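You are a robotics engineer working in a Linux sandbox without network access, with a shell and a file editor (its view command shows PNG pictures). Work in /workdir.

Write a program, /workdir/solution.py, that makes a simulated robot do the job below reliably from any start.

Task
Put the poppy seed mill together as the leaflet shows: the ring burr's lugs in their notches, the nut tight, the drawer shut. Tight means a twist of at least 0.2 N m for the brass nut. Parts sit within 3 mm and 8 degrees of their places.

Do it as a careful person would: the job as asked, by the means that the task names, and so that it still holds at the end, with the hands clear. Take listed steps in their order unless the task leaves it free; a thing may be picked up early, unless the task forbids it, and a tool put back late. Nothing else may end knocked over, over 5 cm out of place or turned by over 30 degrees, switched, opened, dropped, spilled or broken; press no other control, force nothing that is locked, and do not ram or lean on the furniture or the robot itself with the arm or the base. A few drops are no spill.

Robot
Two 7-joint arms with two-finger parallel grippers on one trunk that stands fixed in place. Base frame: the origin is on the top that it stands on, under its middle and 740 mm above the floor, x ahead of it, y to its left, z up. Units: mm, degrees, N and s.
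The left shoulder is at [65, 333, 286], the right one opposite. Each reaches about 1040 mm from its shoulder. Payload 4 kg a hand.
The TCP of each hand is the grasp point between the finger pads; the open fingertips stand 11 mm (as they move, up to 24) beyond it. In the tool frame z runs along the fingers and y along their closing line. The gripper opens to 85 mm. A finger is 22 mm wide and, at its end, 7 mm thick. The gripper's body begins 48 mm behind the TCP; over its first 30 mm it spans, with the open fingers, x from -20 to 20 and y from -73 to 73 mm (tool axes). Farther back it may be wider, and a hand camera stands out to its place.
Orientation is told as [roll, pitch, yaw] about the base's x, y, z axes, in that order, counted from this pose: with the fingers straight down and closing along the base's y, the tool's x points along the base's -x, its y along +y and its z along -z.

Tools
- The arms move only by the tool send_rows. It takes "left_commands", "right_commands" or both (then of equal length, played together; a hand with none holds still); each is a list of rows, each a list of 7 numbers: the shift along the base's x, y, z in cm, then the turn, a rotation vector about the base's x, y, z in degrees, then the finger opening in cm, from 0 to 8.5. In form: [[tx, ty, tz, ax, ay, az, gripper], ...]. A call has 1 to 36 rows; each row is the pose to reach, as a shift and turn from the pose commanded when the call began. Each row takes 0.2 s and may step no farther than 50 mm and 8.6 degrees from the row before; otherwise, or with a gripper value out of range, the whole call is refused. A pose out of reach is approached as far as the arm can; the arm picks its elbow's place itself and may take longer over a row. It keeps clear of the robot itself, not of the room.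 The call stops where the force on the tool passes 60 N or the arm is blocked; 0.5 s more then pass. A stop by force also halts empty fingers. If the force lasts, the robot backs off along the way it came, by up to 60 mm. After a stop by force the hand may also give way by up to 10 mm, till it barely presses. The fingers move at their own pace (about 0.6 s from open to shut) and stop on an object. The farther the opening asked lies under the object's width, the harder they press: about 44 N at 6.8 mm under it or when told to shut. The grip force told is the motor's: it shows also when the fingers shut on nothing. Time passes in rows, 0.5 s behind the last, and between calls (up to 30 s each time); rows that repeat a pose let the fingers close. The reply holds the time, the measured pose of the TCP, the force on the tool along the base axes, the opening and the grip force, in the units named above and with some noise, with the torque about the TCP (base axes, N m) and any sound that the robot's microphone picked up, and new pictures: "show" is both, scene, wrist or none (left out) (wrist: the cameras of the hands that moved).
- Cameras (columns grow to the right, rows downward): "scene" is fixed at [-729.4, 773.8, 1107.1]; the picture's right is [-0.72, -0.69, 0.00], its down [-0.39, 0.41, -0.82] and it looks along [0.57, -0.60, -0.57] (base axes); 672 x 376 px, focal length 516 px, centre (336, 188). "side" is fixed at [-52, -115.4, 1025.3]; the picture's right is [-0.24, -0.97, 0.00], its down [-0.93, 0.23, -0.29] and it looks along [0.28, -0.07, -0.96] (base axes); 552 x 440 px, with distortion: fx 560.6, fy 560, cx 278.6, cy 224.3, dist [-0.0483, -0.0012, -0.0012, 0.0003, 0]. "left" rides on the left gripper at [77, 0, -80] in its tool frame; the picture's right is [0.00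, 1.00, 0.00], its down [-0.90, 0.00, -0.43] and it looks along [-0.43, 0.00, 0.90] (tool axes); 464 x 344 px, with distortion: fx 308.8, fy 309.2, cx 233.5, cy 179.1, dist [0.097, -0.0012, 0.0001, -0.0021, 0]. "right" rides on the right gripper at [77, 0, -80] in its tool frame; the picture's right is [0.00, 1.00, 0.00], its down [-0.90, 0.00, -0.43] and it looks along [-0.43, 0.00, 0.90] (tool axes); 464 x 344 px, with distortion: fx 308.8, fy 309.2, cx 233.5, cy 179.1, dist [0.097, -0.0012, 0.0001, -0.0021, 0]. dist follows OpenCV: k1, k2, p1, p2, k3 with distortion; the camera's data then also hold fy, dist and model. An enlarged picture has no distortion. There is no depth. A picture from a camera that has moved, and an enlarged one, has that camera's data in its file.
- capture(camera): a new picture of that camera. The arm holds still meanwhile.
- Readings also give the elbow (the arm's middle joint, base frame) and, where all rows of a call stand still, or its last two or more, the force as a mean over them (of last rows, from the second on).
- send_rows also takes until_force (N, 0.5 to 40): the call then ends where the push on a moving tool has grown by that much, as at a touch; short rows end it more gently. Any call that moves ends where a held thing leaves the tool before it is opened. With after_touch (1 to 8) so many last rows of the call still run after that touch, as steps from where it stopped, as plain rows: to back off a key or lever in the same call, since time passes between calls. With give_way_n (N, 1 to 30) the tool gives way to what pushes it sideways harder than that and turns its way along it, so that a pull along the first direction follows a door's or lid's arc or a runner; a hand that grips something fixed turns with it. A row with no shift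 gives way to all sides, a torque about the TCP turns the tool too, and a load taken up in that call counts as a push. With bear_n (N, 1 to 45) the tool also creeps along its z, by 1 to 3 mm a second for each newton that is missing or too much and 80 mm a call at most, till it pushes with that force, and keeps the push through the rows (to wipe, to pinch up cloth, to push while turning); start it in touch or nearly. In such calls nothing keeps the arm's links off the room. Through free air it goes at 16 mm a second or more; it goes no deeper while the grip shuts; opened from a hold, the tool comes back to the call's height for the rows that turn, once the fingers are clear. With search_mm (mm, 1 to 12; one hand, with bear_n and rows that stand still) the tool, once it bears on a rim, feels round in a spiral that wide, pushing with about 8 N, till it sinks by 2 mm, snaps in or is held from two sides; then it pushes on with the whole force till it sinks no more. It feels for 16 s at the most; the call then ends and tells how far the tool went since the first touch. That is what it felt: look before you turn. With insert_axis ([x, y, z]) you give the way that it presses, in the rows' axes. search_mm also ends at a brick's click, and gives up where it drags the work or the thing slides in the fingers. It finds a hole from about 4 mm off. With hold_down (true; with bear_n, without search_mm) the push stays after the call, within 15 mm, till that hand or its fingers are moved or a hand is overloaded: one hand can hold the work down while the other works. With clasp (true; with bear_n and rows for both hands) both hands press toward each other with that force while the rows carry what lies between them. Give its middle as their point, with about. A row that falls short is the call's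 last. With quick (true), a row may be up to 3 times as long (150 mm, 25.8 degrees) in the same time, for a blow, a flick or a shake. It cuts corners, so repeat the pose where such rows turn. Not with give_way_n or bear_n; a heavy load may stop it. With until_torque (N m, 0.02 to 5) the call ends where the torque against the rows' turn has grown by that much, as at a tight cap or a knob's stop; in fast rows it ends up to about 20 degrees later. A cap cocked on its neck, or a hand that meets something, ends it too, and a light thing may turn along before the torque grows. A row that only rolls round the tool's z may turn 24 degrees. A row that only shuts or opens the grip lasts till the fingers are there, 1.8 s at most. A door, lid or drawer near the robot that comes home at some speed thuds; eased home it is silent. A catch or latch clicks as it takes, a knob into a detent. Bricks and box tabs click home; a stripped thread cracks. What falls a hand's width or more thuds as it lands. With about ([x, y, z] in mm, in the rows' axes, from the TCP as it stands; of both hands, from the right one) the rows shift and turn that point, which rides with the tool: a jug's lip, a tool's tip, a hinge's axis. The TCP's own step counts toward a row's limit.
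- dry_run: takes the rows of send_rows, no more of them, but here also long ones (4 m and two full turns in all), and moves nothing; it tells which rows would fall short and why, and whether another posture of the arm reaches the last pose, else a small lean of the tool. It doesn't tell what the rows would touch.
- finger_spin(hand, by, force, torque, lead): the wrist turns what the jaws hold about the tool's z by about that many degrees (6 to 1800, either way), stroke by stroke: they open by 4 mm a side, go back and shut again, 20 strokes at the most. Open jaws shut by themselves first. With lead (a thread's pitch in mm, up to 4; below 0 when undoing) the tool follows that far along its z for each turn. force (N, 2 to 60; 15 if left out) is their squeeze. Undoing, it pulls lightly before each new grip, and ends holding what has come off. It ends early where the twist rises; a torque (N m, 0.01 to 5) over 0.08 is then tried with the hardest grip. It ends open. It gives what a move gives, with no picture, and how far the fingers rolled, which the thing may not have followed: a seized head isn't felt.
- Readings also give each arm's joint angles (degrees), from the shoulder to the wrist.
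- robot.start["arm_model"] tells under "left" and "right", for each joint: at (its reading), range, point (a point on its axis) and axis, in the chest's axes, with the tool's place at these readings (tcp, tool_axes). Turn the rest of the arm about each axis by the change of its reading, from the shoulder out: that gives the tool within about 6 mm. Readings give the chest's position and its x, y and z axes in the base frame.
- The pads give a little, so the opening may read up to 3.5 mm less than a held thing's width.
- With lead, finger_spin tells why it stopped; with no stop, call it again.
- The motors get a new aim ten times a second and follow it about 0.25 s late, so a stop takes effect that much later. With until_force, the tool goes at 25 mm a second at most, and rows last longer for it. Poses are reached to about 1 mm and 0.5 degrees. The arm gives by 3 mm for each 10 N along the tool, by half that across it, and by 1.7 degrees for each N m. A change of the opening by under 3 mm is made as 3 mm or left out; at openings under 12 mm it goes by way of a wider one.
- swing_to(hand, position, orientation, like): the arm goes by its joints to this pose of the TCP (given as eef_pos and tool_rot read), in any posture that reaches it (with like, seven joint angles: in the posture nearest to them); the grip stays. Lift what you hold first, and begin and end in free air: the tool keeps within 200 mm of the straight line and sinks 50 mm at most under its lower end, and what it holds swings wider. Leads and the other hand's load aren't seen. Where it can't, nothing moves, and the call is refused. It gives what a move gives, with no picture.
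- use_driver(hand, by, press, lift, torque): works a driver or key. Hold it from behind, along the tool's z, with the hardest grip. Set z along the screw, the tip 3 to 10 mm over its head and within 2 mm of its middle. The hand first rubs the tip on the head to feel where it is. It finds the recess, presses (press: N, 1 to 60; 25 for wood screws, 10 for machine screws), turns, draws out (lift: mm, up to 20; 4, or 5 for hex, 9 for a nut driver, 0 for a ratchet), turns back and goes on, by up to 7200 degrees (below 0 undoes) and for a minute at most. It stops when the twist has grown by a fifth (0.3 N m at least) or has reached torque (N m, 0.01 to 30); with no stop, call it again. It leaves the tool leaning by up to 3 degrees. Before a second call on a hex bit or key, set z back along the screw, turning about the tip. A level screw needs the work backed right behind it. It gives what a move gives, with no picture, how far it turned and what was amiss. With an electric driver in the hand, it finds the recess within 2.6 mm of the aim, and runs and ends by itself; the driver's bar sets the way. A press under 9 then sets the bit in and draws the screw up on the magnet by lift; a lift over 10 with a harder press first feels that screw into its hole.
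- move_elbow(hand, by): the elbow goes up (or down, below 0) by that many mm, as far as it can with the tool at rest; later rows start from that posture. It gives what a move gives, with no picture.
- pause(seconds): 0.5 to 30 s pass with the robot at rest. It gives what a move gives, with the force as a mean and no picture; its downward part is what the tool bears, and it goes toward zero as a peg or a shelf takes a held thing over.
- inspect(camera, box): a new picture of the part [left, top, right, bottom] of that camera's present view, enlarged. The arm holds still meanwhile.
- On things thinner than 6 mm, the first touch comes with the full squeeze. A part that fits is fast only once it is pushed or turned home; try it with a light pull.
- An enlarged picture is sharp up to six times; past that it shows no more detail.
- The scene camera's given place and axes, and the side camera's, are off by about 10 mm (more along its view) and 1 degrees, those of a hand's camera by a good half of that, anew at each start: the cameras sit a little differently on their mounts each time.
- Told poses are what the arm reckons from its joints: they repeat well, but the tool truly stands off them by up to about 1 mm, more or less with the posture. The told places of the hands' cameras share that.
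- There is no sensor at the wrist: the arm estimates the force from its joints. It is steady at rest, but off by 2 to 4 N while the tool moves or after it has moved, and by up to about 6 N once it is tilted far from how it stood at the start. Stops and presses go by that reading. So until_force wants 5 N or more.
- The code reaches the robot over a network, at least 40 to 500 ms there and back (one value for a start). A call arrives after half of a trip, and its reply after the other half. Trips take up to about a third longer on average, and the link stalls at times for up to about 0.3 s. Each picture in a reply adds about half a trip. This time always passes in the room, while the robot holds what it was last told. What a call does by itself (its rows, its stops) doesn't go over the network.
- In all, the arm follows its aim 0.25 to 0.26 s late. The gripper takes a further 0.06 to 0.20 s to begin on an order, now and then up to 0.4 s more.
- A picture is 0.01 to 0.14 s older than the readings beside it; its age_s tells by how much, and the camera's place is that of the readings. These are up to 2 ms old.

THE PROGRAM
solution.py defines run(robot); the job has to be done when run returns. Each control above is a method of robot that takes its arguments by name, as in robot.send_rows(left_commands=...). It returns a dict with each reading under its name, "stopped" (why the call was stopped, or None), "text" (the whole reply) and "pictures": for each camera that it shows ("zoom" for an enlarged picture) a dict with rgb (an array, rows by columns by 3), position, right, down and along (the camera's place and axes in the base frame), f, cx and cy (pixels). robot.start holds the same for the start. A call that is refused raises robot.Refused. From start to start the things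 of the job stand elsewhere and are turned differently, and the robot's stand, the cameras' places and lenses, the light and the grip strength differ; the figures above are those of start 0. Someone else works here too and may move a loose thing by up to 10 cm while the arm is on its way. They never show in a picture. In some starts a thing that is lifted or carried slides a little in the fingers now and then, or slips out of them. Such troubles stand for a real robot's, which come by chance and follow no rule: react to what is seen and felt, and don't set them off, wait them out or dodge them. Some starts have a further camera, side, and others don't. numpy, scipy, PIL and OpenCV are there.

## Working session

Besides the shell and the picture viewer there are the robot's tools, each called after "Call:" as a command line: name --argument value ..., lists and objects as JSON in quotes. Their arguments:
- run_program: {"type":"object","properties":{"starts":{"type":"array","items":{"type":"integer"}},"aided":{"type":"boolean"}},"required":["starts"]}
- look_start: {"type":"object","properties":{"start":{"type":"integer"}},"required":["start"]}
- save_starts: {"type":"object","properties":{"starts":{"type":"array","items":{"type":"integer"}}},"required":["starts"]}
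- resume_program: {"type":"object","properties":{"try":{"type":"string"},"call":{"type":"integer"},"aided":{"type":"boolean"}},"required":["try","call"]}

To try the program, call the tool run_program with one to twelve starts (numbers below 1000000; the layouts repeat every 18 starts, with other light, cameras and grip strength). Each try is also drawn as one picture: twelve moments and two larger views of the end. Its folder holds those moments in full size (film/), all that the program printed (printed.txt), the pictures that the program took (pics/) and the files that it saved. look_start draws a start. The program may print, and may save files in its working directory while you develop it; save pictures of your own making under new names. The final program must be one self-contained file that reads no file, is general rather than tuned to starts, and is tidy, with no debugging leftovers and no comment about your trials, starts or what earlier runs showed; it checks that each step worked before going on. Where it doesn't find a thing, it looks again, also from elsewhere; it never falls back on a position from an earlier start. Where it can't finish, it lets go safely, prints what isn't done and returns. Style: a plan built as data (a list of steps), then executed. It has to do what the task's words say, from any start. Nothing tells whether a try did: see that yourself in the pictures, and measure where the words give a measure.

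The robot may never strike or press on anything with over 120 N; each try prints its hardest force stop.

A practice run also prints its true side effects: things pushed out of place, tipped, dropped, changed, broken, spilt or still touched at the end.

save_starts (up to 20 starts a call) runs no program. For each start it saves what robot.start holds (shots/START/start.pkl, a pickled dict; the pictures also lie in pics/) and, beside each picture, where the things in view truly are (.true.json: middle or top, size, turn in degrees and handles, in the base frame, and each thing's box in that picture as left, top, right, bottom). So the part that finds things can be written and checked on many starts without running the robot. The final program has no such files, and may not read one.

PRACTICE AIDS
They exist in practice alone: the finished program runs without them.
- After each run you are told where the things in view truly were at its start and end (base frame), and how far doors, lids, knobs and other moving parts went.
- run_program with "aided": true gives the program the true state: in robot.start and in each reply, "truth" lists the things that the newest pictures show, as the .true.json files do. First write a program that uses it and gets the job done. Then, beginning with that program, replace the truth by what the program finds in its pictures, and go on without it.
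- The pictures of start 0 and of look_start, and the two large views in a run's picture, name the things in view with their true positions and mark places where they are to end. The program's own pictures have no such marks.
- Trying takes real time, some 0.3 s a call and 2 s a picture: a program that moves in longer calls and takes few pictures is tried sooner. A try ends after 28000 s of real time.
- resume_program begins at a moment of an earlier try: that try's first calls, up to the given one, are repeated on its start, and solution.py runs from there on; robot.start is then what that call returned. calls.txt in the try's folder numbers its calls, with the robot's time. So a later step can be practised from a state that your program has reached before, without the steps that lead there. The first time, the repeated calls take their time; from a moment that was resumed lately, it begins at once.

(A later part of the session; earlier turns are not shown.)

```bash
cd /workdir; cat runs/018_start7/printed.txt | head -24 | cut -c1-200; tail -2 runs/018_start7/calls.txt
```

```text
[-16.8  43.8 -73.1 105.   45.9  67.8  12.8]
[ 26.6  17.6  -0.9 100.4   0.4  61.9  12.2]
8 40 [ 20.4  18.   -9.1 100.2   3.4  62.1  49.2] 436.9
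8 40 [ 13.8  18.9 -17.6  99.7   6.1  62.5  86.7] 438.5
8 40 [  7.2  19.8 -26.4  99.8   9.6  62.6 123.1] 440.0
8 -120 [ 26.8  17.5  -0.5 100.5   0.1  62.   12.4] 443.6
8 -40 [ 32.2  17.5   6.7 100.6  -2.4  62.1 -24.8] 445.1
8 -40 [ 37.7  17.4  14.  101.   -5.   62.  -62.1] 446.7
8 -40 [ 43.4  17.9  21.5 101.   -7.5  62.5 -99.4] 448.2
8 120 [ 24.9  17.5  -2.8 100.5   1.   61.9  11.8] 451.8
24 40 [  4.7  20.2 -30.3 100.   11.6  62.6  41.5] 453.6
24 40 [-13.6  29.2 -60.5  99.2  27.5  67.7  65.7] 454.6
24 40 [-20.7  46.8 -87.4  98.9  47.2  81.7  86.2] 455.6
24 -120 [ 26.5  17.6  -0.8 100.3   0.3  62.3  12.4] 457.6
24 -40 [ 48.6  18.3  28.2 101.2  -9.5  62.8 -17.6] 458.7
24 -40 [ 68.8  24.2  58.5 102.  -22.5  66.4 -43.5] 459.8
24 -40 [ 79.5  40.   87.4 102.3 -40.9  78.6 -63.6] 460.8
24 120 [ 26.5  17.6  -0.7 100.4   0.1  62.1  12.9] 462.9
    nut [140.0, 154.0] 80.0 crank -90.0 1 [420.0, -183.0, 148.0]
turned #26 468.7 [419.0, -144.3, 167.1] [0.1, 0.0, -121.8] F [0.1, 0.4, 0.6] T [-0.14, -0.03, 0.04] w 26.5 23.0
    nut [140.0, 154.0] 68.0 crank -90.0 1 [420.0, -183.0, 148.0]
turned #28 469.9 [419.0, -144.3, 167.1] [0.1, 0.0, -134.1] F [1.2, -0.1, 0.9] T [-0.06, 0.1, 0.05] w 26.5 22.9
    nut [140.0, 154.0] 56.0 crank -91.0 1 [420.0, -183.0, 148.0]
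turned #30 471.1 [419.0, -144.3, 167.0] [0.1, 0.0, -145.8] F [0.3, -1.4, 0.3] T [0.22, 0.13, 0.0] w 26.5 22.1
308 485.0 s send_rows
309 485.1 s inspect
```

```bash
cd /workdir && ls && cat build.sh && cat src/a_geometry.py src/b_shapes.py
```

```text
base0.py
base1.py
build.sh
core.py
dev.py
dev_util.py
fit2.py
fitdev.py
geo.py
kin.py
m1.py
m2.py
m3.py
m4.py
m5.py
m6.py
m7.py
m8.py
mont.py
pics
runs
shots
show.py
solution.py
src
start0
v
#!/bin/bash
# usage: build.sh [devtail.py]   -> core.py (for offline import) and solution.py
cd /workdir; cat src/*.py > core.py; cp core.py solution.py; for f in "$@"; do cat $f >> solution.py; done
"""Put the poppy seed mill together as its leaflet shows.

The hand cameras survey the table and are calibrated on the bare mill. PLAN (at the end of the
file) lists the leaflet's steps. For each part a planner picks an arm and a grasp that are clear of
everything, the part is measured on the table and again in the fingers, it is fitted with guarded
moves, and its seat is checked in a picture. Units are mm, degrees and N; poses are 4 x 4 matrices.
"""
from dataclasses import dataclass, field
from functools import cached_property

import cv2
import numpy as np
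from scipy.spatial.transform import Rotation


class Setback(Exception):
    """A step did not work out; it may be tried again."""


# ---------------------------------------------------------------------------------- geometry

UP = np.array([0.0, 0.0, 1.0])


def frame(position=(0, 0, 0), rotation=np.eye(3)):
    pose = np.eye(4)
    pose[:3, :3], pose[:3, 3] = rotation, position
    return pose


def shift(x=0.0, y=0.0, z=0.0):
    return frame((x, y, z))


def turn(axis, degrees):
    return frame(rotation=Rotation.from_euler(axis, degrees, degrees=True).as_matrix())


def nudge(vector):
    """The pose given by a shift and a rotation vector."""
    return frame(vector[:3], Rotation.from_rotvec(vector[3:], degrees=True).as_matrix())


def moved(pose, offset):
    """The pose, or poses, shifted along the base axes."""
    result = np.array(pose)
    result[..., :3, 3] += offset
    return result


def carry(pose, points):
    """Points (..., n, 3) taken from the frame of a pose (..., 4, 4) to its parent frame."""
    return points @ np.swapaxes(pose[..., :3, :3], -1, -2) + pose[..., None, :3, 3]


def invert(pose):
    return np.linalg.inv(pose)


def heading(pose):
    return np.degrees(np.arctan2(pose[1, 0] - pose[0, 1], pose[0, 0] + pose[1, 1]))


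def lean(pose):
    return np.degrees(np.arccos(np.clip(pose[2, 2], -1, 1)))


def unit(vectors):
    return vectors / np.maximum(np.linalg.norm(vectors, axis=-1, keepdims=True), 1e-9)


FINGERS_DOWN = turn("y", 180)


class Solid:
    """A convex solid bounded by planes, or a convex (r, z) outline swept about an upright axis."""

    def __init__(self, normals, offsets, axis_x=None):
        self.normals, self.offsets, self.axis_x = np.array(normals), np.array(offsets), axis_x

    def distance(self, points):
        if self.axis_x is not None:
            radius = np.hypot(points[..., 0] - self.axis_x, points[..., 1])
            points = np.stack([radius, points[..., 2]], -1)
        gaps = points @ self.normals.T - self.offsets
        return np.linalg.norm(np.maximum(gaps, 0), axis=-1) + np.minimum(gaps.max(-1), 0)


def box(x, y, z):
    low, high = np.sort([x, y, z], axis=1).T
    return Solid(np.vstack([np.eye(3), -np.eye(3)]), np.r_[high, -low])


def lathe(outline, axis_x=0.0):
    """The outline's (r, z) corners run anticlockwise."""
    corners = np.array(outline, float)
    normals = unit((np.roll(corners, -1, 0) - corners)[:, ::-1] * [1, -1])
    return Solid(normals, (normals * corners).sum(1), axis_x)


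def tube(inner, outer, bottom, top, axis_x=0.0):
    return lathe([(inner, bottom), (outer, bottom), (outer, top), (inner, top)], axis_x)


def rod(radius, bottom, top, axis_x=0.0):
    return tube(-radius, radius, bottom, top, axis_x)


def distance_to(bodies, points):
    """Signed distance from points to the nearest of the bodies, each a (pose, solids) pair."""
    nearest = np.full(points.shape[:-1], np.inf)
    for pose, solids in bodies:
        local = (points - pose[:3, 3]) @ pose[:3, :3]
        for solid in solids:
            nearest = np.minimum(nearest, solid.distance(local))
    return nearest


def circle(radius, z, count=40, x=0.0, y=0.0):
    """Edge samples: rows of a point and its tangent."""
    angle = (np.arange(count) + 0.5) * 2 * np.pi / count
    cos, sin, zero = np.cos(angle), np.sin(angle), np.zeros(count)
    return np.c_[x + radius * cos, y + radius * sin, zero + z, -sin, cos, zero]


def lines(corners, count=8, closed=False):
    """Edge samples along a chain of corners, keeping off the corners themselves."""
    corners = np.array(corners, float)
    ends = np.roll(corners, -1, 0) if closed else corners[1:]
    share = np.linspace(0.15, 0.85, count)[:, None]
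    return np.vstack([np.c_[a + share * (b - a), np.tile(unit(b - a), (count, 1))]
                      for a, b in zip(corners, ends)])


def rectangle(x, y, z, count=8):
    return lines([(x[0], y[0], z), (x[1], y[0], z), (x[1], y[1], z), (x[0], y[1], z)], count, True)


def mirrored(edges, axis):
    """The edge samples together with their mirror image in x (0) or y (1)."""
    flip = np.ones(6)
    flip[[axis, axis + 3]] = -1
    return np.vstack([edges, edges * flip])


# ------------------------------------------------------------------------ the mill and its parts

@dataclass(eq=False)
class Shape:
    """A thing in its own frame: z up from its underside."""
    name: str
    size: float                     # radius about `middle` that takes in all of it
    middle: tuple
    solids: list
    face: np.ndarray                # edge samples of one level face, by which it is searched for
    edges: np.ndarray               # its other edge samples
    colours: list                   # (colour, edge samples on a patch that shows it)
    flanks: list = field(default_factory=list)   # cylinders (radius, bottom, top, axis x)
    period: float = 0.0             # the turn about z that leaves it alike; 0 if it is round
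    face_period: float = 0.0        # the same for its face alone

    def outline(self, eye):
        """All edge samples, with the flanks as they show from the eye."""
        samples = [self.face, self.edges]
        for radius, bottom, top, x in self.flanks:
            reach = max(np.hypot(eye[0] - x, eye[1]), 1e-6)
            if reach > 0.15 * abs(eye[2] - top) + radius:
                for side in (-1, 1):
                    angle = np.arctan2(eye[1], eye[0] - x) + side * np.arccos(radius / reach)
                    foot = (x + radius * np.cos(angle), radius * np.sin(angle))
                    samples.append(lines([(*foot, bottom), (*foot, top)], 6))
        return np.vstack(samples)


def notched(edges):
    return edges[np.abs(edges[:, 0]) > 6]


def polygon(apothem, z, sides):
    angle = (np.arange(sides) + 0.5) * 2 * np.pi / sides
    radius = apothem / np.cos(np.pi / sides)
    return lines(np.c_[radius * np.cos(angle), radius * np.sin(angle), np.full(sides, z)], 3, True)


# The mill's x runs from its drawer opening to its back; the notches and bolts lie along its y.
DECK, HOUSING_TOP, SHOULDER, HEX_TOP, SHAFT_TIP = 58.0, 80.0, 128.0, 139.0, 154.0
SILL, OPENING_X = 8.0, -50.0

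MILL = Shape(
    "mill", 100, (0, 0, 70),
    solids=[box((OPENING_X, 54), (-54, 54), (0, DECK)), box((OPENING_X, 59), (-59, 59), (0, SILL)),
            box((-12, 12), (-82, 82), (0, 5)), tube(29, 38, DECK, HOUSING_TOP),
            rod(6, DECK, SHOULDER), rod(4.6, SHOULDER, HEX_TOP), rod(3, HEX_TOP, SHAFT_TIP)],
    face=notched(np.vstack([circle(38, HOUSING_TOP, 56), circle(29.1, HOUSING_TOP, 48)])),
    edges=np.vstack(
        [rectangle((-50.1, 53.8), (-53.9, 53.9), DECK - 1.2, 10), circle(6, SHOULDER - 0.2, 16),
         circle(2, SHAFT_TIP, 8), circle(37.9, DECK + 0.4),
         mirrored(lines([(-12, 59, 2.3), (-12, 82, 2.3), (12, 82, 2.3), (12, 59, 2.3)], 6), 1),
         mirrored(mirrored(lines([(4.3, 29, HOUSING_TOP), (4.3, 38, HOUSING_TOP)], 3), 0), 1)]
        + [circle(3.5, DECK + 0.5, 10, 16.5 * np.cos(a), 16.5 * np.sin(a))
           for a in np.radians(np.arange(0, 360, 60))]),
    colours=[("green", notched(circle(33.5, HOUSING_TOP))),
             ("wood", rectangle((-45, 45), (-45, 45), DECK))],
    flanks=[(6, 90, SHOULDER, 0), (3, HEX_TOP + 1, SHAFT_TIP - 1, 0)], period=180)

WASHER = Shape(
    "thrust washer", 13, (0, 0, 4), solids=[tube(6.4, 11.5, 0, 8)],
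    face=np.vstack([circle(11.4, 7.8), circle(6.5, 7.8, 28)]), edges=circle(11.5, 0.5, 24),
    colours=[("white", circle(9, 8)), ("table", circle(17, 0))])

CONE = Shape(
    "cone burr", 24, (0, 0, 13),
    solids=[tube(6.4, 19.2, 0, 9), lathe([(6.4, 9), (19.2, 9), (11, 26), (6.4, 26)])],
    face=np.vstack([circle(10.8, 26), circle(6.6, 26, 32)]), edges=circle(19.2, 0.8, 24),
    colours=[("steel", circle(8.7, 26)), ("dim", circle(15.5, 16)), ("dark", circle(4, 26, 12))])

RING = Shape(
    "ring burr", 37, (0, 0, 17),
    solids=[tube(21.4, 28.5, 0, 34), box((28, 35.4), (-3.2, 3.2), (13.5, 20.5)),
            box((-35.4, -28), (-3.2, 3.2), (13.5, 20.5))],
    face=np.vstack([circle(28.3, 33.5, 48), circle(21.5, 33.5, 48)]),
    edges=np.vstack([circle(28.5, 0.5, 24), mirrored(np.vstack([
        lines([(29, -3.2, 20.2), (35.3, -3.2, 20.2), (35.3, 3.2, 20.2), (29, 3.2, 20.2)], 5),
        lines([(35.3, -3.2, 20), (35.3, -3.2, 13), (35.3, 3.2, 13), (35.3, 3.2, 20)], 3)]), 0)]),
    colours=[("steel", circle(24.8, 34))], flanks=[(28.5, 1, 33, 0)], period=180)

FUNNEL = Shape(
    "brass funnel", 52, (0, 0, 20),
    solids=[tube(29, 33.2, 0, 13), tube(21.6, 33, 10, 12.8),
            lathe([(29.2, 12.8), (32.5, 12.8), (47, 40), (44.5, 40)])],
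    face=np.vstack([circle(47, 40, 56), circle(44.5, 40, 56)]),
    edges=np.vstack([circle(29.2, 12.8), circle(21.6, 11.8), circle(33.2, 0.4)]),
    colours=[("brass", circle(38, 28.5)), ("brass", circle(45.7, 40))])

CRANK_ARM = 75.0
CRANK = Shape(
    "crank", 53, (37, 0, 18),
    solids=[tube(4.2, 11, 0, 12), box((10, CRANK_ARM + 6), (-6, 6), (0, 9.5)),
            rod(11, 12, 41, CRANK_ARM)],
    face=np.vstack([circle(11.1, 12, 32)[2:-2], mirrored(lines([(9, 5.9, 9.3), (64, 5.9, 9.3)], 20), 1)]),
    edges=np.vstack([polygon(4.1, 12, 6), circle(11.1, 0.3, 20)]),
    colours=[("green", lines([(10, 0, 9.5), (58, 0, 9.5)])), ("steel", circle(8, 12, 16)),
             ("wood", circle(4, 40.5, 8, CRANK_ARM))],
    flanks=[(10.9, 22, 33, CRANK_ARM)], period=360, face_period=360)

NUT = Shape(
    "brass nut", 16, (0, 0, 7), solids=[tube(3.2, 13, 0, 14)],
    face=np.vstack([circle(12.6, 14), circle(3.4, 14, 24)]), edges=circle(13, 1.2, 24),
    colours=[("brass", circle(9.5, 14)), ("brass", circle(6, 14, 16))])

# The drawer's x runs from the back of its front plate to its rear wall; its knob is at -x.
DRAWER_LENGTH, KNOB_END, KNOB_Z = 88.0, -28.0, 19.5
DRAWER = Shape(
    "seed drawer", 70, (30, 0, 18),
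    solids=[box((-8, 0), (-36, 36), (0, 37)), box((0, 88), (-29.5, 29.5), (0, 3)),
            box((0, 88), (25.5, 29.5), (0, 32)), box((0, 88), (-29.5, -25.5), (0, 32)),
            box((84, 88), (-29.5, 29.5), (0, 32)), box((KNOB_END, -18), (-7, 7), (12.5, 26.5))],
    face=np.vstack([lines([(0, -29.5, 32), (88, -29.5, 32), (88, 29.5, 32), (0, 29.5, 32)], 14),
                    lines([(0, -25.5, 32), (84, -25.5, 32), (84, 25.5, 32), (0, 25.5, 32)], 12),
                    lines([(-7.6, -40, 36.7), (-7.6, 40, 36.7)], 14),
                    lines([(-0.2, -40, 36.7), (-0.2, 40, 36.7)], 14)]),
    edges=mirrored(np.vstack([
        lines([(0, 29.5, 0.5), (88, 29.5, 0.5), (88, 29.5, 32)], 6),
        lines([(-7.6, 35.7, 0.5), (-7.6, 35.7, 36.7), (0, 35.7, 36.7), (0, 35.7, 0.5)], 4),
        lines([(-7.6, 0, 0.5), (-7.6, 35.7, 0.5)], 4), lines([(88, 0, 0.5), (88, 29.5, 0.5)], 4)]), 1),
    colours=[("wood", rectangle((-4, 86), (-27.5, 27.5), 32)),
             ("brass", circle(2.5, 27.2, 8, -23))], period=360, face_period=360)
```

```bash
cd /workdir && cat src/c_vision.py
```

```text
# ------------------------------------------------------------------------------------ vision

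def sample(image, pixels):
    """Bilinear samples of an image at pixels (..., 2)."""
    flat = pixels.reshape(len(pixels), -1, 2).astype(np.float32)
    values = cv2.remap(image, flat, None, cv2.INTER_LINEAR, borderMode=cv2.BORDER_REPLICATE)
    return values.reshape(*pixels.shape[:-1], -1)


def edge_field(tones):
    """Edge directions as doubled angles, of length 1 on a clear edge and near 0 in the grain."""
    dx, dy = cv2.Scharr(tones, -1, 1, 0) / 32, cv2.Scharr(tones, -1, 0, 1) / 32
    xx, yy, xy = (dx * dx).sum(2), (dy * dy).sum(2), (dx * dy).sum(2)
    energy = xx + yy
    grain = 5 * np.median(energy[energy > 0]) + 2e-5 if energy.any() else 1.0
    return np.dstack([xx - yy, 2 * xy]) / (energy + grain)[..., None]


def doubled(normals):
    return np.stack([normals[..., 0] ** 2 - normals[..., 1] ** 2,
                     2 * normals[..., 0] * normals[..., 1]], -1)


@dataclass
class Camera:
    """A hand camera: where it is told to sit on the tool, and how far it truly sits off that."""
    on_tool: np.ndarray
    error: np.ndarray = field(default_factory=lambda: np.zeros(6))
    calibrated: bool = False


def picture_pose(picture):
    axes = np.array([picture["right"], picture["down"], picture["along"]]).T
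    return frame(picture["position"], Rotation.from_matrix(axes).as_matrix())


def stitched(tiles):
    """One picture made of overlapping enlargements from one place, evened out in exposure."""
    focal = tiles[0]["f"]
    spans = [(np.array([[0, 0], t["rgb"].shape[1::-1]]) - [t["cx"], t["cy"]]) * focal / t["f"]
             for t in tiles]
    low, high = np.min(spans, (0, 1)), np.max(spans, (0, 1))
    size = tuple(np.floor(high - low).astype(int))
    whole, filled = np.zeros((*size[::-1], 3), np.float32), np.zeros(size[::-1], bool)
    for tile, span in zip(tiles, spans):
        scale = focal / tile["f"]
        warp = np.c_[scale * np.eye(2), span[0] - low + (scale - 1) / 2]
        piece = cv2.warpAffine(tile["rgb"].astype(np.float32), warp, size,
                               borderMode=cv2.BORDER_REPLICATE)
        covers = cv2.warpAffine(np.ones(tile["rgb"].shape[:2], np.float32), warp, size) > 0.99
        shared = covers & filled
        if shared.any():
            piece *= np.median((whole[shared] + 1) / (piece[shared] + 1), axis=0)
        whole[~filled] = piece[~filled]
        filled |= covers
    return {**tiles[0], "rgb": whole, "f": focal, "cx": -low[0], "cy": -low[1]}


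class View:
    """An undistorted picture from a hand camera; `fingers` are the bodies that block it."""

    def __init__(self, picture, camera, fingers=()):
        self.rgb = np.asarray(picture["rgb"], np.float32)
        self.focal, self.centre = picture["f"], np.array([picture["cx"], picture["cy"]]) - 0.5
        self.told, self.camera, self.fingers = picture_pose(picture), camera, list(fingers)

    @property
    def pose(self):
        return self.told @ nudge(self.camera.error)

    @cached_property
    def logs(self):
        return np.log(cv2.GaussianBlur(self.rgb, (0, 0), 0.8) + 12)

    @cached_property
    def tones(self):
        """Brightness and three channels of colour, all free of the exposure."""
        light = self.logs.mean(2, keepdims=True)
        return np.dstack([light, 1.5 * (self.logs - light)])

    @cached_property
    def hues(self):
        """Redness, yellowness and brightness, with the colour cast of the greys taken out."""
        hues = np.dstack([-np.diff(self.logs, axis=2), self.tones[..., 0]])
        pale = hues[::4, ::4].reshape(-1, 3)
        pale = pale[(np.abs(pale[:, :2]).max(1) < 0.16) & (pale[:, 2] >= np.median(pale[:, 2]))]
        if len(pale) > 200:
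            hues[..., :2] -= np.median(pale[:, :2], axis=0)
        return hues

    @cached_property
    def field(self):
        return edge_field(self.tones)

    def project(self, points, pose=None):
        pose = self.pose if pose is None else pose
        local = (points - pose[:3, 3]) @ pose[:3, :3]
        return local[..., :2] / np.maximum(local[..., 2:], 1) * self.focal + self.centre

    def scale(self, point):
        """Pixels per mm at a point."""
        return self.focal / np.linalg.norm(point - self.pose[:3, 3])

    def frames(self, pixels):
        return ((pixels > 2) & (pixels < np.array(self.rgb.shape[1::-1]) - 3)).all(-1)

    def sees(self, points, bodies=()):
        """Which points lie in the picture, hidden neither by the bodies nor by the fingers."""
        rays = self.pose[:3, 3] - points
        near = points[:, None] + unit(rays)[:, None] * np.geomspace(0.8, 110, 50)[:, None]
        far = self.pose[:3, 3] - unit(rays)[:, None] * np.arange(70, 150, 4.0)[:, None]
        beyond = np.arange(70, 150, 4.0) > np.linalg.norm(rays, axis=1)[:, None]
        return (self.frames(self.project(points)) & (distance_to(bodies, near).min(1) > -0.5)
                & ((distance_to(self.fingers, far) > 1.0) | beyond).all(1))

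    def from_above(self, image, z, corner, size, step):
        """The image laid on the level z; pixel (i, j) lies at x, y = corner + step * (i, j)."""
        pose = self.pose
        lens = np.array([[self.focal, 0, self.centre[0]], [0, self.focal, self.centre[1]], [0, 0, 1]])
        plane = np.c_[[step, 0, 0], [0, step, 0], np.r_[corner, z] - pose[:3, 3]]
        warp = lens @ pose[:3, :3].T @ plane
        flags = cv2.INTER_LINEAR | cv2.WARP_INVERSE_MAP
        covered = cv2.warpPerspective(np.ones(image.shape[:2], np.uint8), warp, size,
                                      flags=cv2.WARP_INVERSE_MAP)
        return cv2.warpPerspective(image, warp, size, flags=flags, borderMode=cv2.BORDER_REPLICATE), covered

    def footprint(self, z):
        """The lowest and highest x, y that the picture shows on the level z."""
        pose, (height, width) = self.pose, self.rgb.shape[:2]
        corners = (np.array([[0, 0], [width, 0], [0, height], [width, height]]) - self.centre) / self.focal
        rays = unit(np.c_[corners, np.ones(4)] @ pose[:3, :3].T)
        points = pose[:2, 3] + rays[:, :2] * (pose[2, 3] - z) / np.maximum(-rays[:, 2:], 0.35)
        return points.min(0), points.max(0)


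def visible_edges(view, shape, pose, others=()):
    edges = shape.outline(carry(invert(pose), view.pose[None, :3, 3])[0])
    return edges[view.sees(carry(pose, edges[:, :3]), [(pose, shape.solids), *others])]


def edges_in_picture(view, edges, pose):
    """Pixels and unit normals of edge samples, for one pose or for many."""
    pixels = view.project(carry(pose, edges[:, :3]))
    along = view.project(carry(pose, edges[:, :3] + 0.1 * edges[:, 3:])) - pixels
    return pixels, unit(along[..., ::-1] * [1, -1])


def agreement(view, edges, poses, slack=0.3):
    """How well the picture shows the edges at each pose: 1 for all of them, 0 by chance."""
    if len(edges) < 12:
        return np.zeros(len(poses))
    pixels, normals = edges_in_picture(view, edges, poses)
    reach = max(0.5, slack * view.scale(poses[0, :3, 3]))
    found = [(sample(view.field, pixels + side * reach * normals) * doubled(normals)).sum(-1)
             for side in (-1, 0, 1)]
    return np.max(found, 0).mean(1)


def match_edges(view, edges, pose, reach):
    """Look for each edge sample within reach (mm); gives the samples, pixels and normals found."""
    pixels, normals = edges_in_picture(view, edges, pose)
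    span = max(2, round(reach * view.scale(pose[:3, 3])))
    across = np.arange(-span - 1, span + 1.1, 0.5)
    strip = (pixels[:, None, None] + normals[:, None, None] * across[:, None, None]
             + (normals[:, ::-1] * [1, -1])[:, None, None] * np.arange(-2, 3)[:, None])
    profile = sample(view.tones, strip).mean(2)
    slope = np.linalg.norm(profile[:, 2:] - profile[:, :-2], axis=2)
    before, peak, after, across = slope[:, :-2], slope[:, 1:-1], slope[:, 2:], across[2:-2]
    merit = ((peak > before) & (peak >= after)) * np.sqrt(peak) * np.exp(-0.8 * (across / span) ** 2)
    rows, best = np.arange(len(edges)), merit.argmax(1)
    before, peak, after = before[rows, best], peak[rows, best], after[rows, best]
    offset = across[best] + 0.25 * np.clip((before - after) / np.minimum(before - 2 * peak + after, -1e-6), -2, 2)
    good = (peak > 0.02) & (merit[rows, best] > 0)
    return edges[good, :3], (pixels + offset[:, None] * normals)[good], normals[good]


def misfit(view, matches, pose, eye=None):
    """Distances in mm from the matched samples to their edges in the picture."""
    points, pixels, normals = matches
    return ((view.project(carry(pose, points), eye) - pixels) * normals).sum(1) / view.scale(pose[:3, 3])


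def solve(residuals, start, spread, tolerance):
    """Robust least squares; each unknown is expected within its spread of zero (0 fixes it)."""
    values, spread = np.array(start, float), np.asarray(spread, float)
    free = np.flatnonzero(spread)
    prior = (0.5 / spread[free]) ** 2
    for _ in range(3):
        errors = residuals(values)
        slopes = np.array([residuals(values + 1e-3 * step) - errors
                           for step in np.eye(len(values))[free]]) / 1e-3
        weighted = slopes / (1 + (errors / tolerance) ** 2)
        values[free] -= np.linalg.solve(weighted @ slopes.T + np.diag(prior),
                                        weighted @ errors + prior * values[free])
    return values


def refine(view, shape, pose, spread, reaches=(2.5, 1.5, 0.8, 0.5), about=None, others=(), start=None):
    """Fit a pose to the picture's edges by a nudge in the frame `about`; gives it and its score."""
    about = pose if about is None else about
    rest, values = invert(about) @ pose, np.zeros(6) if start is None else start

    def nudged(vector):
        return about @ nudge(vector) @ rest

    for index, reach in enumerate(reaches):
        if index % 2 == 0:
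            edges = visible_edges(view, shape, nudged(values), others)
        if len(edges) < 12:
            return pose, 0.0
        matches = match_edges(view, edges, nudged(values), reach)
        values = solve(lambda v: misfit(view, matches, nudged(v)), values, spread, reach / 4)
    return nudged(values), agreement(view, edges, nudged(values)[None])[0]


def has_colour(colour, red, yellow, light):
    """Test hues; light is the brightness relative to the table round about."""
    grey = (np.abs(red) < 0.13) & (yellow > -0.26) & (yellow < 0.15)
    return {"green": (red < -0.1) & (yellow > -0.08),
            "wood": (red > 0.09) & (yellow > 0.08) & (yellow < 2.2 * red + 0.1),
            "brass": (yellow > 0.22) & (red > -0.05) & (yellow > 1.5 * red),
            "steel": grey, "white": grey & (light > 0.03), "table": grey & (light > -0.33),
            "dim": grey & (light < -0.12), "dark": light < -0.45}[colour]


def colour_match(view, shape, pose, others=()):
    """The least share of a colour patch that shows its colour."""
    around = view.project(carry(pose, circle(shape.size + 9, 0, 32, *shape.middle[:2])[:, :3]))
    table = np.percentile(sample(view.hues, around)[:, 2], 60)
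    shares = []
    for colour, patch in shape.colours:
        points = carry(pose, patch[:, :3])
        points = points[view.sees(points + 0.3 * UP, [(pose, shape.solids), *others])]
        if len(points) >= 3:
            red, yellow, light = sample(view.hues, view.project(points)).T
            shares.append(has_colour(colour, red, yellow, light - table).mean())
    return min(shares, default=0.0)


def face_candidates(view, shape, count):
    """Upright poses on the table at which the shape's face best matches the picture."""
    level, step = np.median(shape.face[:, 2]), np.clip(shape.size / 40, 0.6, 1.2)
    low, high = view.footprint(level)
    half = int((np.abs(shape.face[:, :2] - shape.middle[:2]).max() * 1.45) / step) + 2
    size = tuple(((high - low) / step).astype(int) + 1)
    blur = max(0.3, 0.5 * step * view.scale(np.r_[(low + high) / 2, level]))
    tones, covered = view.from_above(cv2.GaussianBlur(view.tones, (0, 0), blur), level, low, size, step)
    directions = cv2.GaussianBlur(edge_field(tones * covered[..., None]), (0, 0), 0.8)
    directions *= cv2.erode(covered, np.ones((5, 5)))[..., None]
    directions = cv2.copyMakeBorder(directions, *[half] * 4, cv2.BORDER_CONSTANT)
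    best, best_yaw = np.full(size[::-1], -1.0, np.float32), np.zeros(size[::-1])
    for yaw in np.arange(0, shape.face_period or 1, 4):
        rotation = turn("z", yaw)[:2, :2]
        spots = np.round((shape.face[:, :2] - shape.middle[:2]) @ rotation.T / step).astype(int) + half
        template = np.zeros((2 * half + 1, 2 * half + 1, 2), np.float32)
        np.add.at(template, (spots[:, 1], spots[:, 0]), -doubled(shape.face[:, 3:5] @ rotation.T))
        score = cv2.matchTemplate(directions, template / len(spots), cv2.TM_CCORR)
        best_yaw[score > best] = yaw
        best = np.maximum(best, score)
    poses = []
    for _ in range(count):
        _, score, _, (i, j) = cv2.minMaxLoc(best)
        if score < 0.2:
            break
        cv2.circle(best, (i, j), int(0.5 * shape.size / step), -1, -1)
        poses.append(shift(*(low + step * np.array([i, j]))) @ turn("z", best_yaw[j, i])
                     @ shift(-shape.middle[0], -shape.middle[1]))
    return poses


def best_heading(view, shape, pose, others=()):
    """The pose turned so that the details off its face match best."""
    poses = np.array([pose @ turn("z", yaw) for yaw in np.arange(0, shape.period, 1.5)])
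    pixels, normals = edges_in_picture(view, shape.edges, poses)
    found = (sample(view.field, pixels) * doubled(normals)).sum(-1)
    for first in range(0, len(poses), 6):
        some = poses[min(first + 3, len(poses) - 1)]
        found[first:first + 6] *= view.sees(carry(some, shape.edges[:, :3]), [(some, shape.solids), *others])
    return poses[found.sum(1).argmax()]


def detect(view, shape, others=(), count=6):
    """Where the shape stands on the table: (pose, score), or None if the view does not show it."""
    spread = [20, 20, 0.1 if view.camera.calibrated else 5, 0, 0, 20 if shape.face_period else 0]
    found = []
    for pose in face_candidates(view, shape, count):
        if colour_match(view, shape, pose, others) < 0.3:
            continue
        pose, score = refine(view, shape, pose, spread, others=others)
        if shape.period and not shape.face_period:
            pose = best_heading(view, shape, pose, others)
            pose, score = refine(view, shape, pose, [*spread[:5], 10], (1.2, 0.8, 0.5), others=others)
        shown = view.sees(carry(pose, shape.face[:, :3]), others).mean()
        colour = colour_match(view, shape, pose, others)
        if score > 0.45 and colour > 0.55 and shown > 0.4:
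            found.append((pose, score * colour * (0.5 + 0.5 * shown)))
    return max(found, key=lambda item: item[1], default=None)


def calibrate(sightings, mill):
    """Find a camera's mounting error and the mill's pose from (view, pose seen in it) pairs."""
    camera = sightings[0][0].camera
    values, spread = np.r_[camera.error, np.zeros(6)], [6, 6, 6, 0.7, 0.7, 0.7, 10, 10, 1, 0, 0, 5]

    def residuals(vector):
        return np.concatenate([misfit(view, found, mill @ nudge(vector[6:]), view.told @ nudge(vector[:6]))
                               for (view, _), found in zip(sightings, matches)])

    for reach in (2.0, 1.5, 1.0, 0.6):
        matches = [match_edges(view, visible_edges(view, MILL, pose), pose, min(reach, 1.2))
                   for view, pose in sightings]
        values = solve(residuals, values, spread, 2 * reach if reach == 2 else reach / 4)
        camera.error = values[:6]
        sightings = [(view, mill @ nudge(values[6:])) for view, _ in sightings]
    return sightings[0][1], np.median(np.abs(residuals(values)))
```

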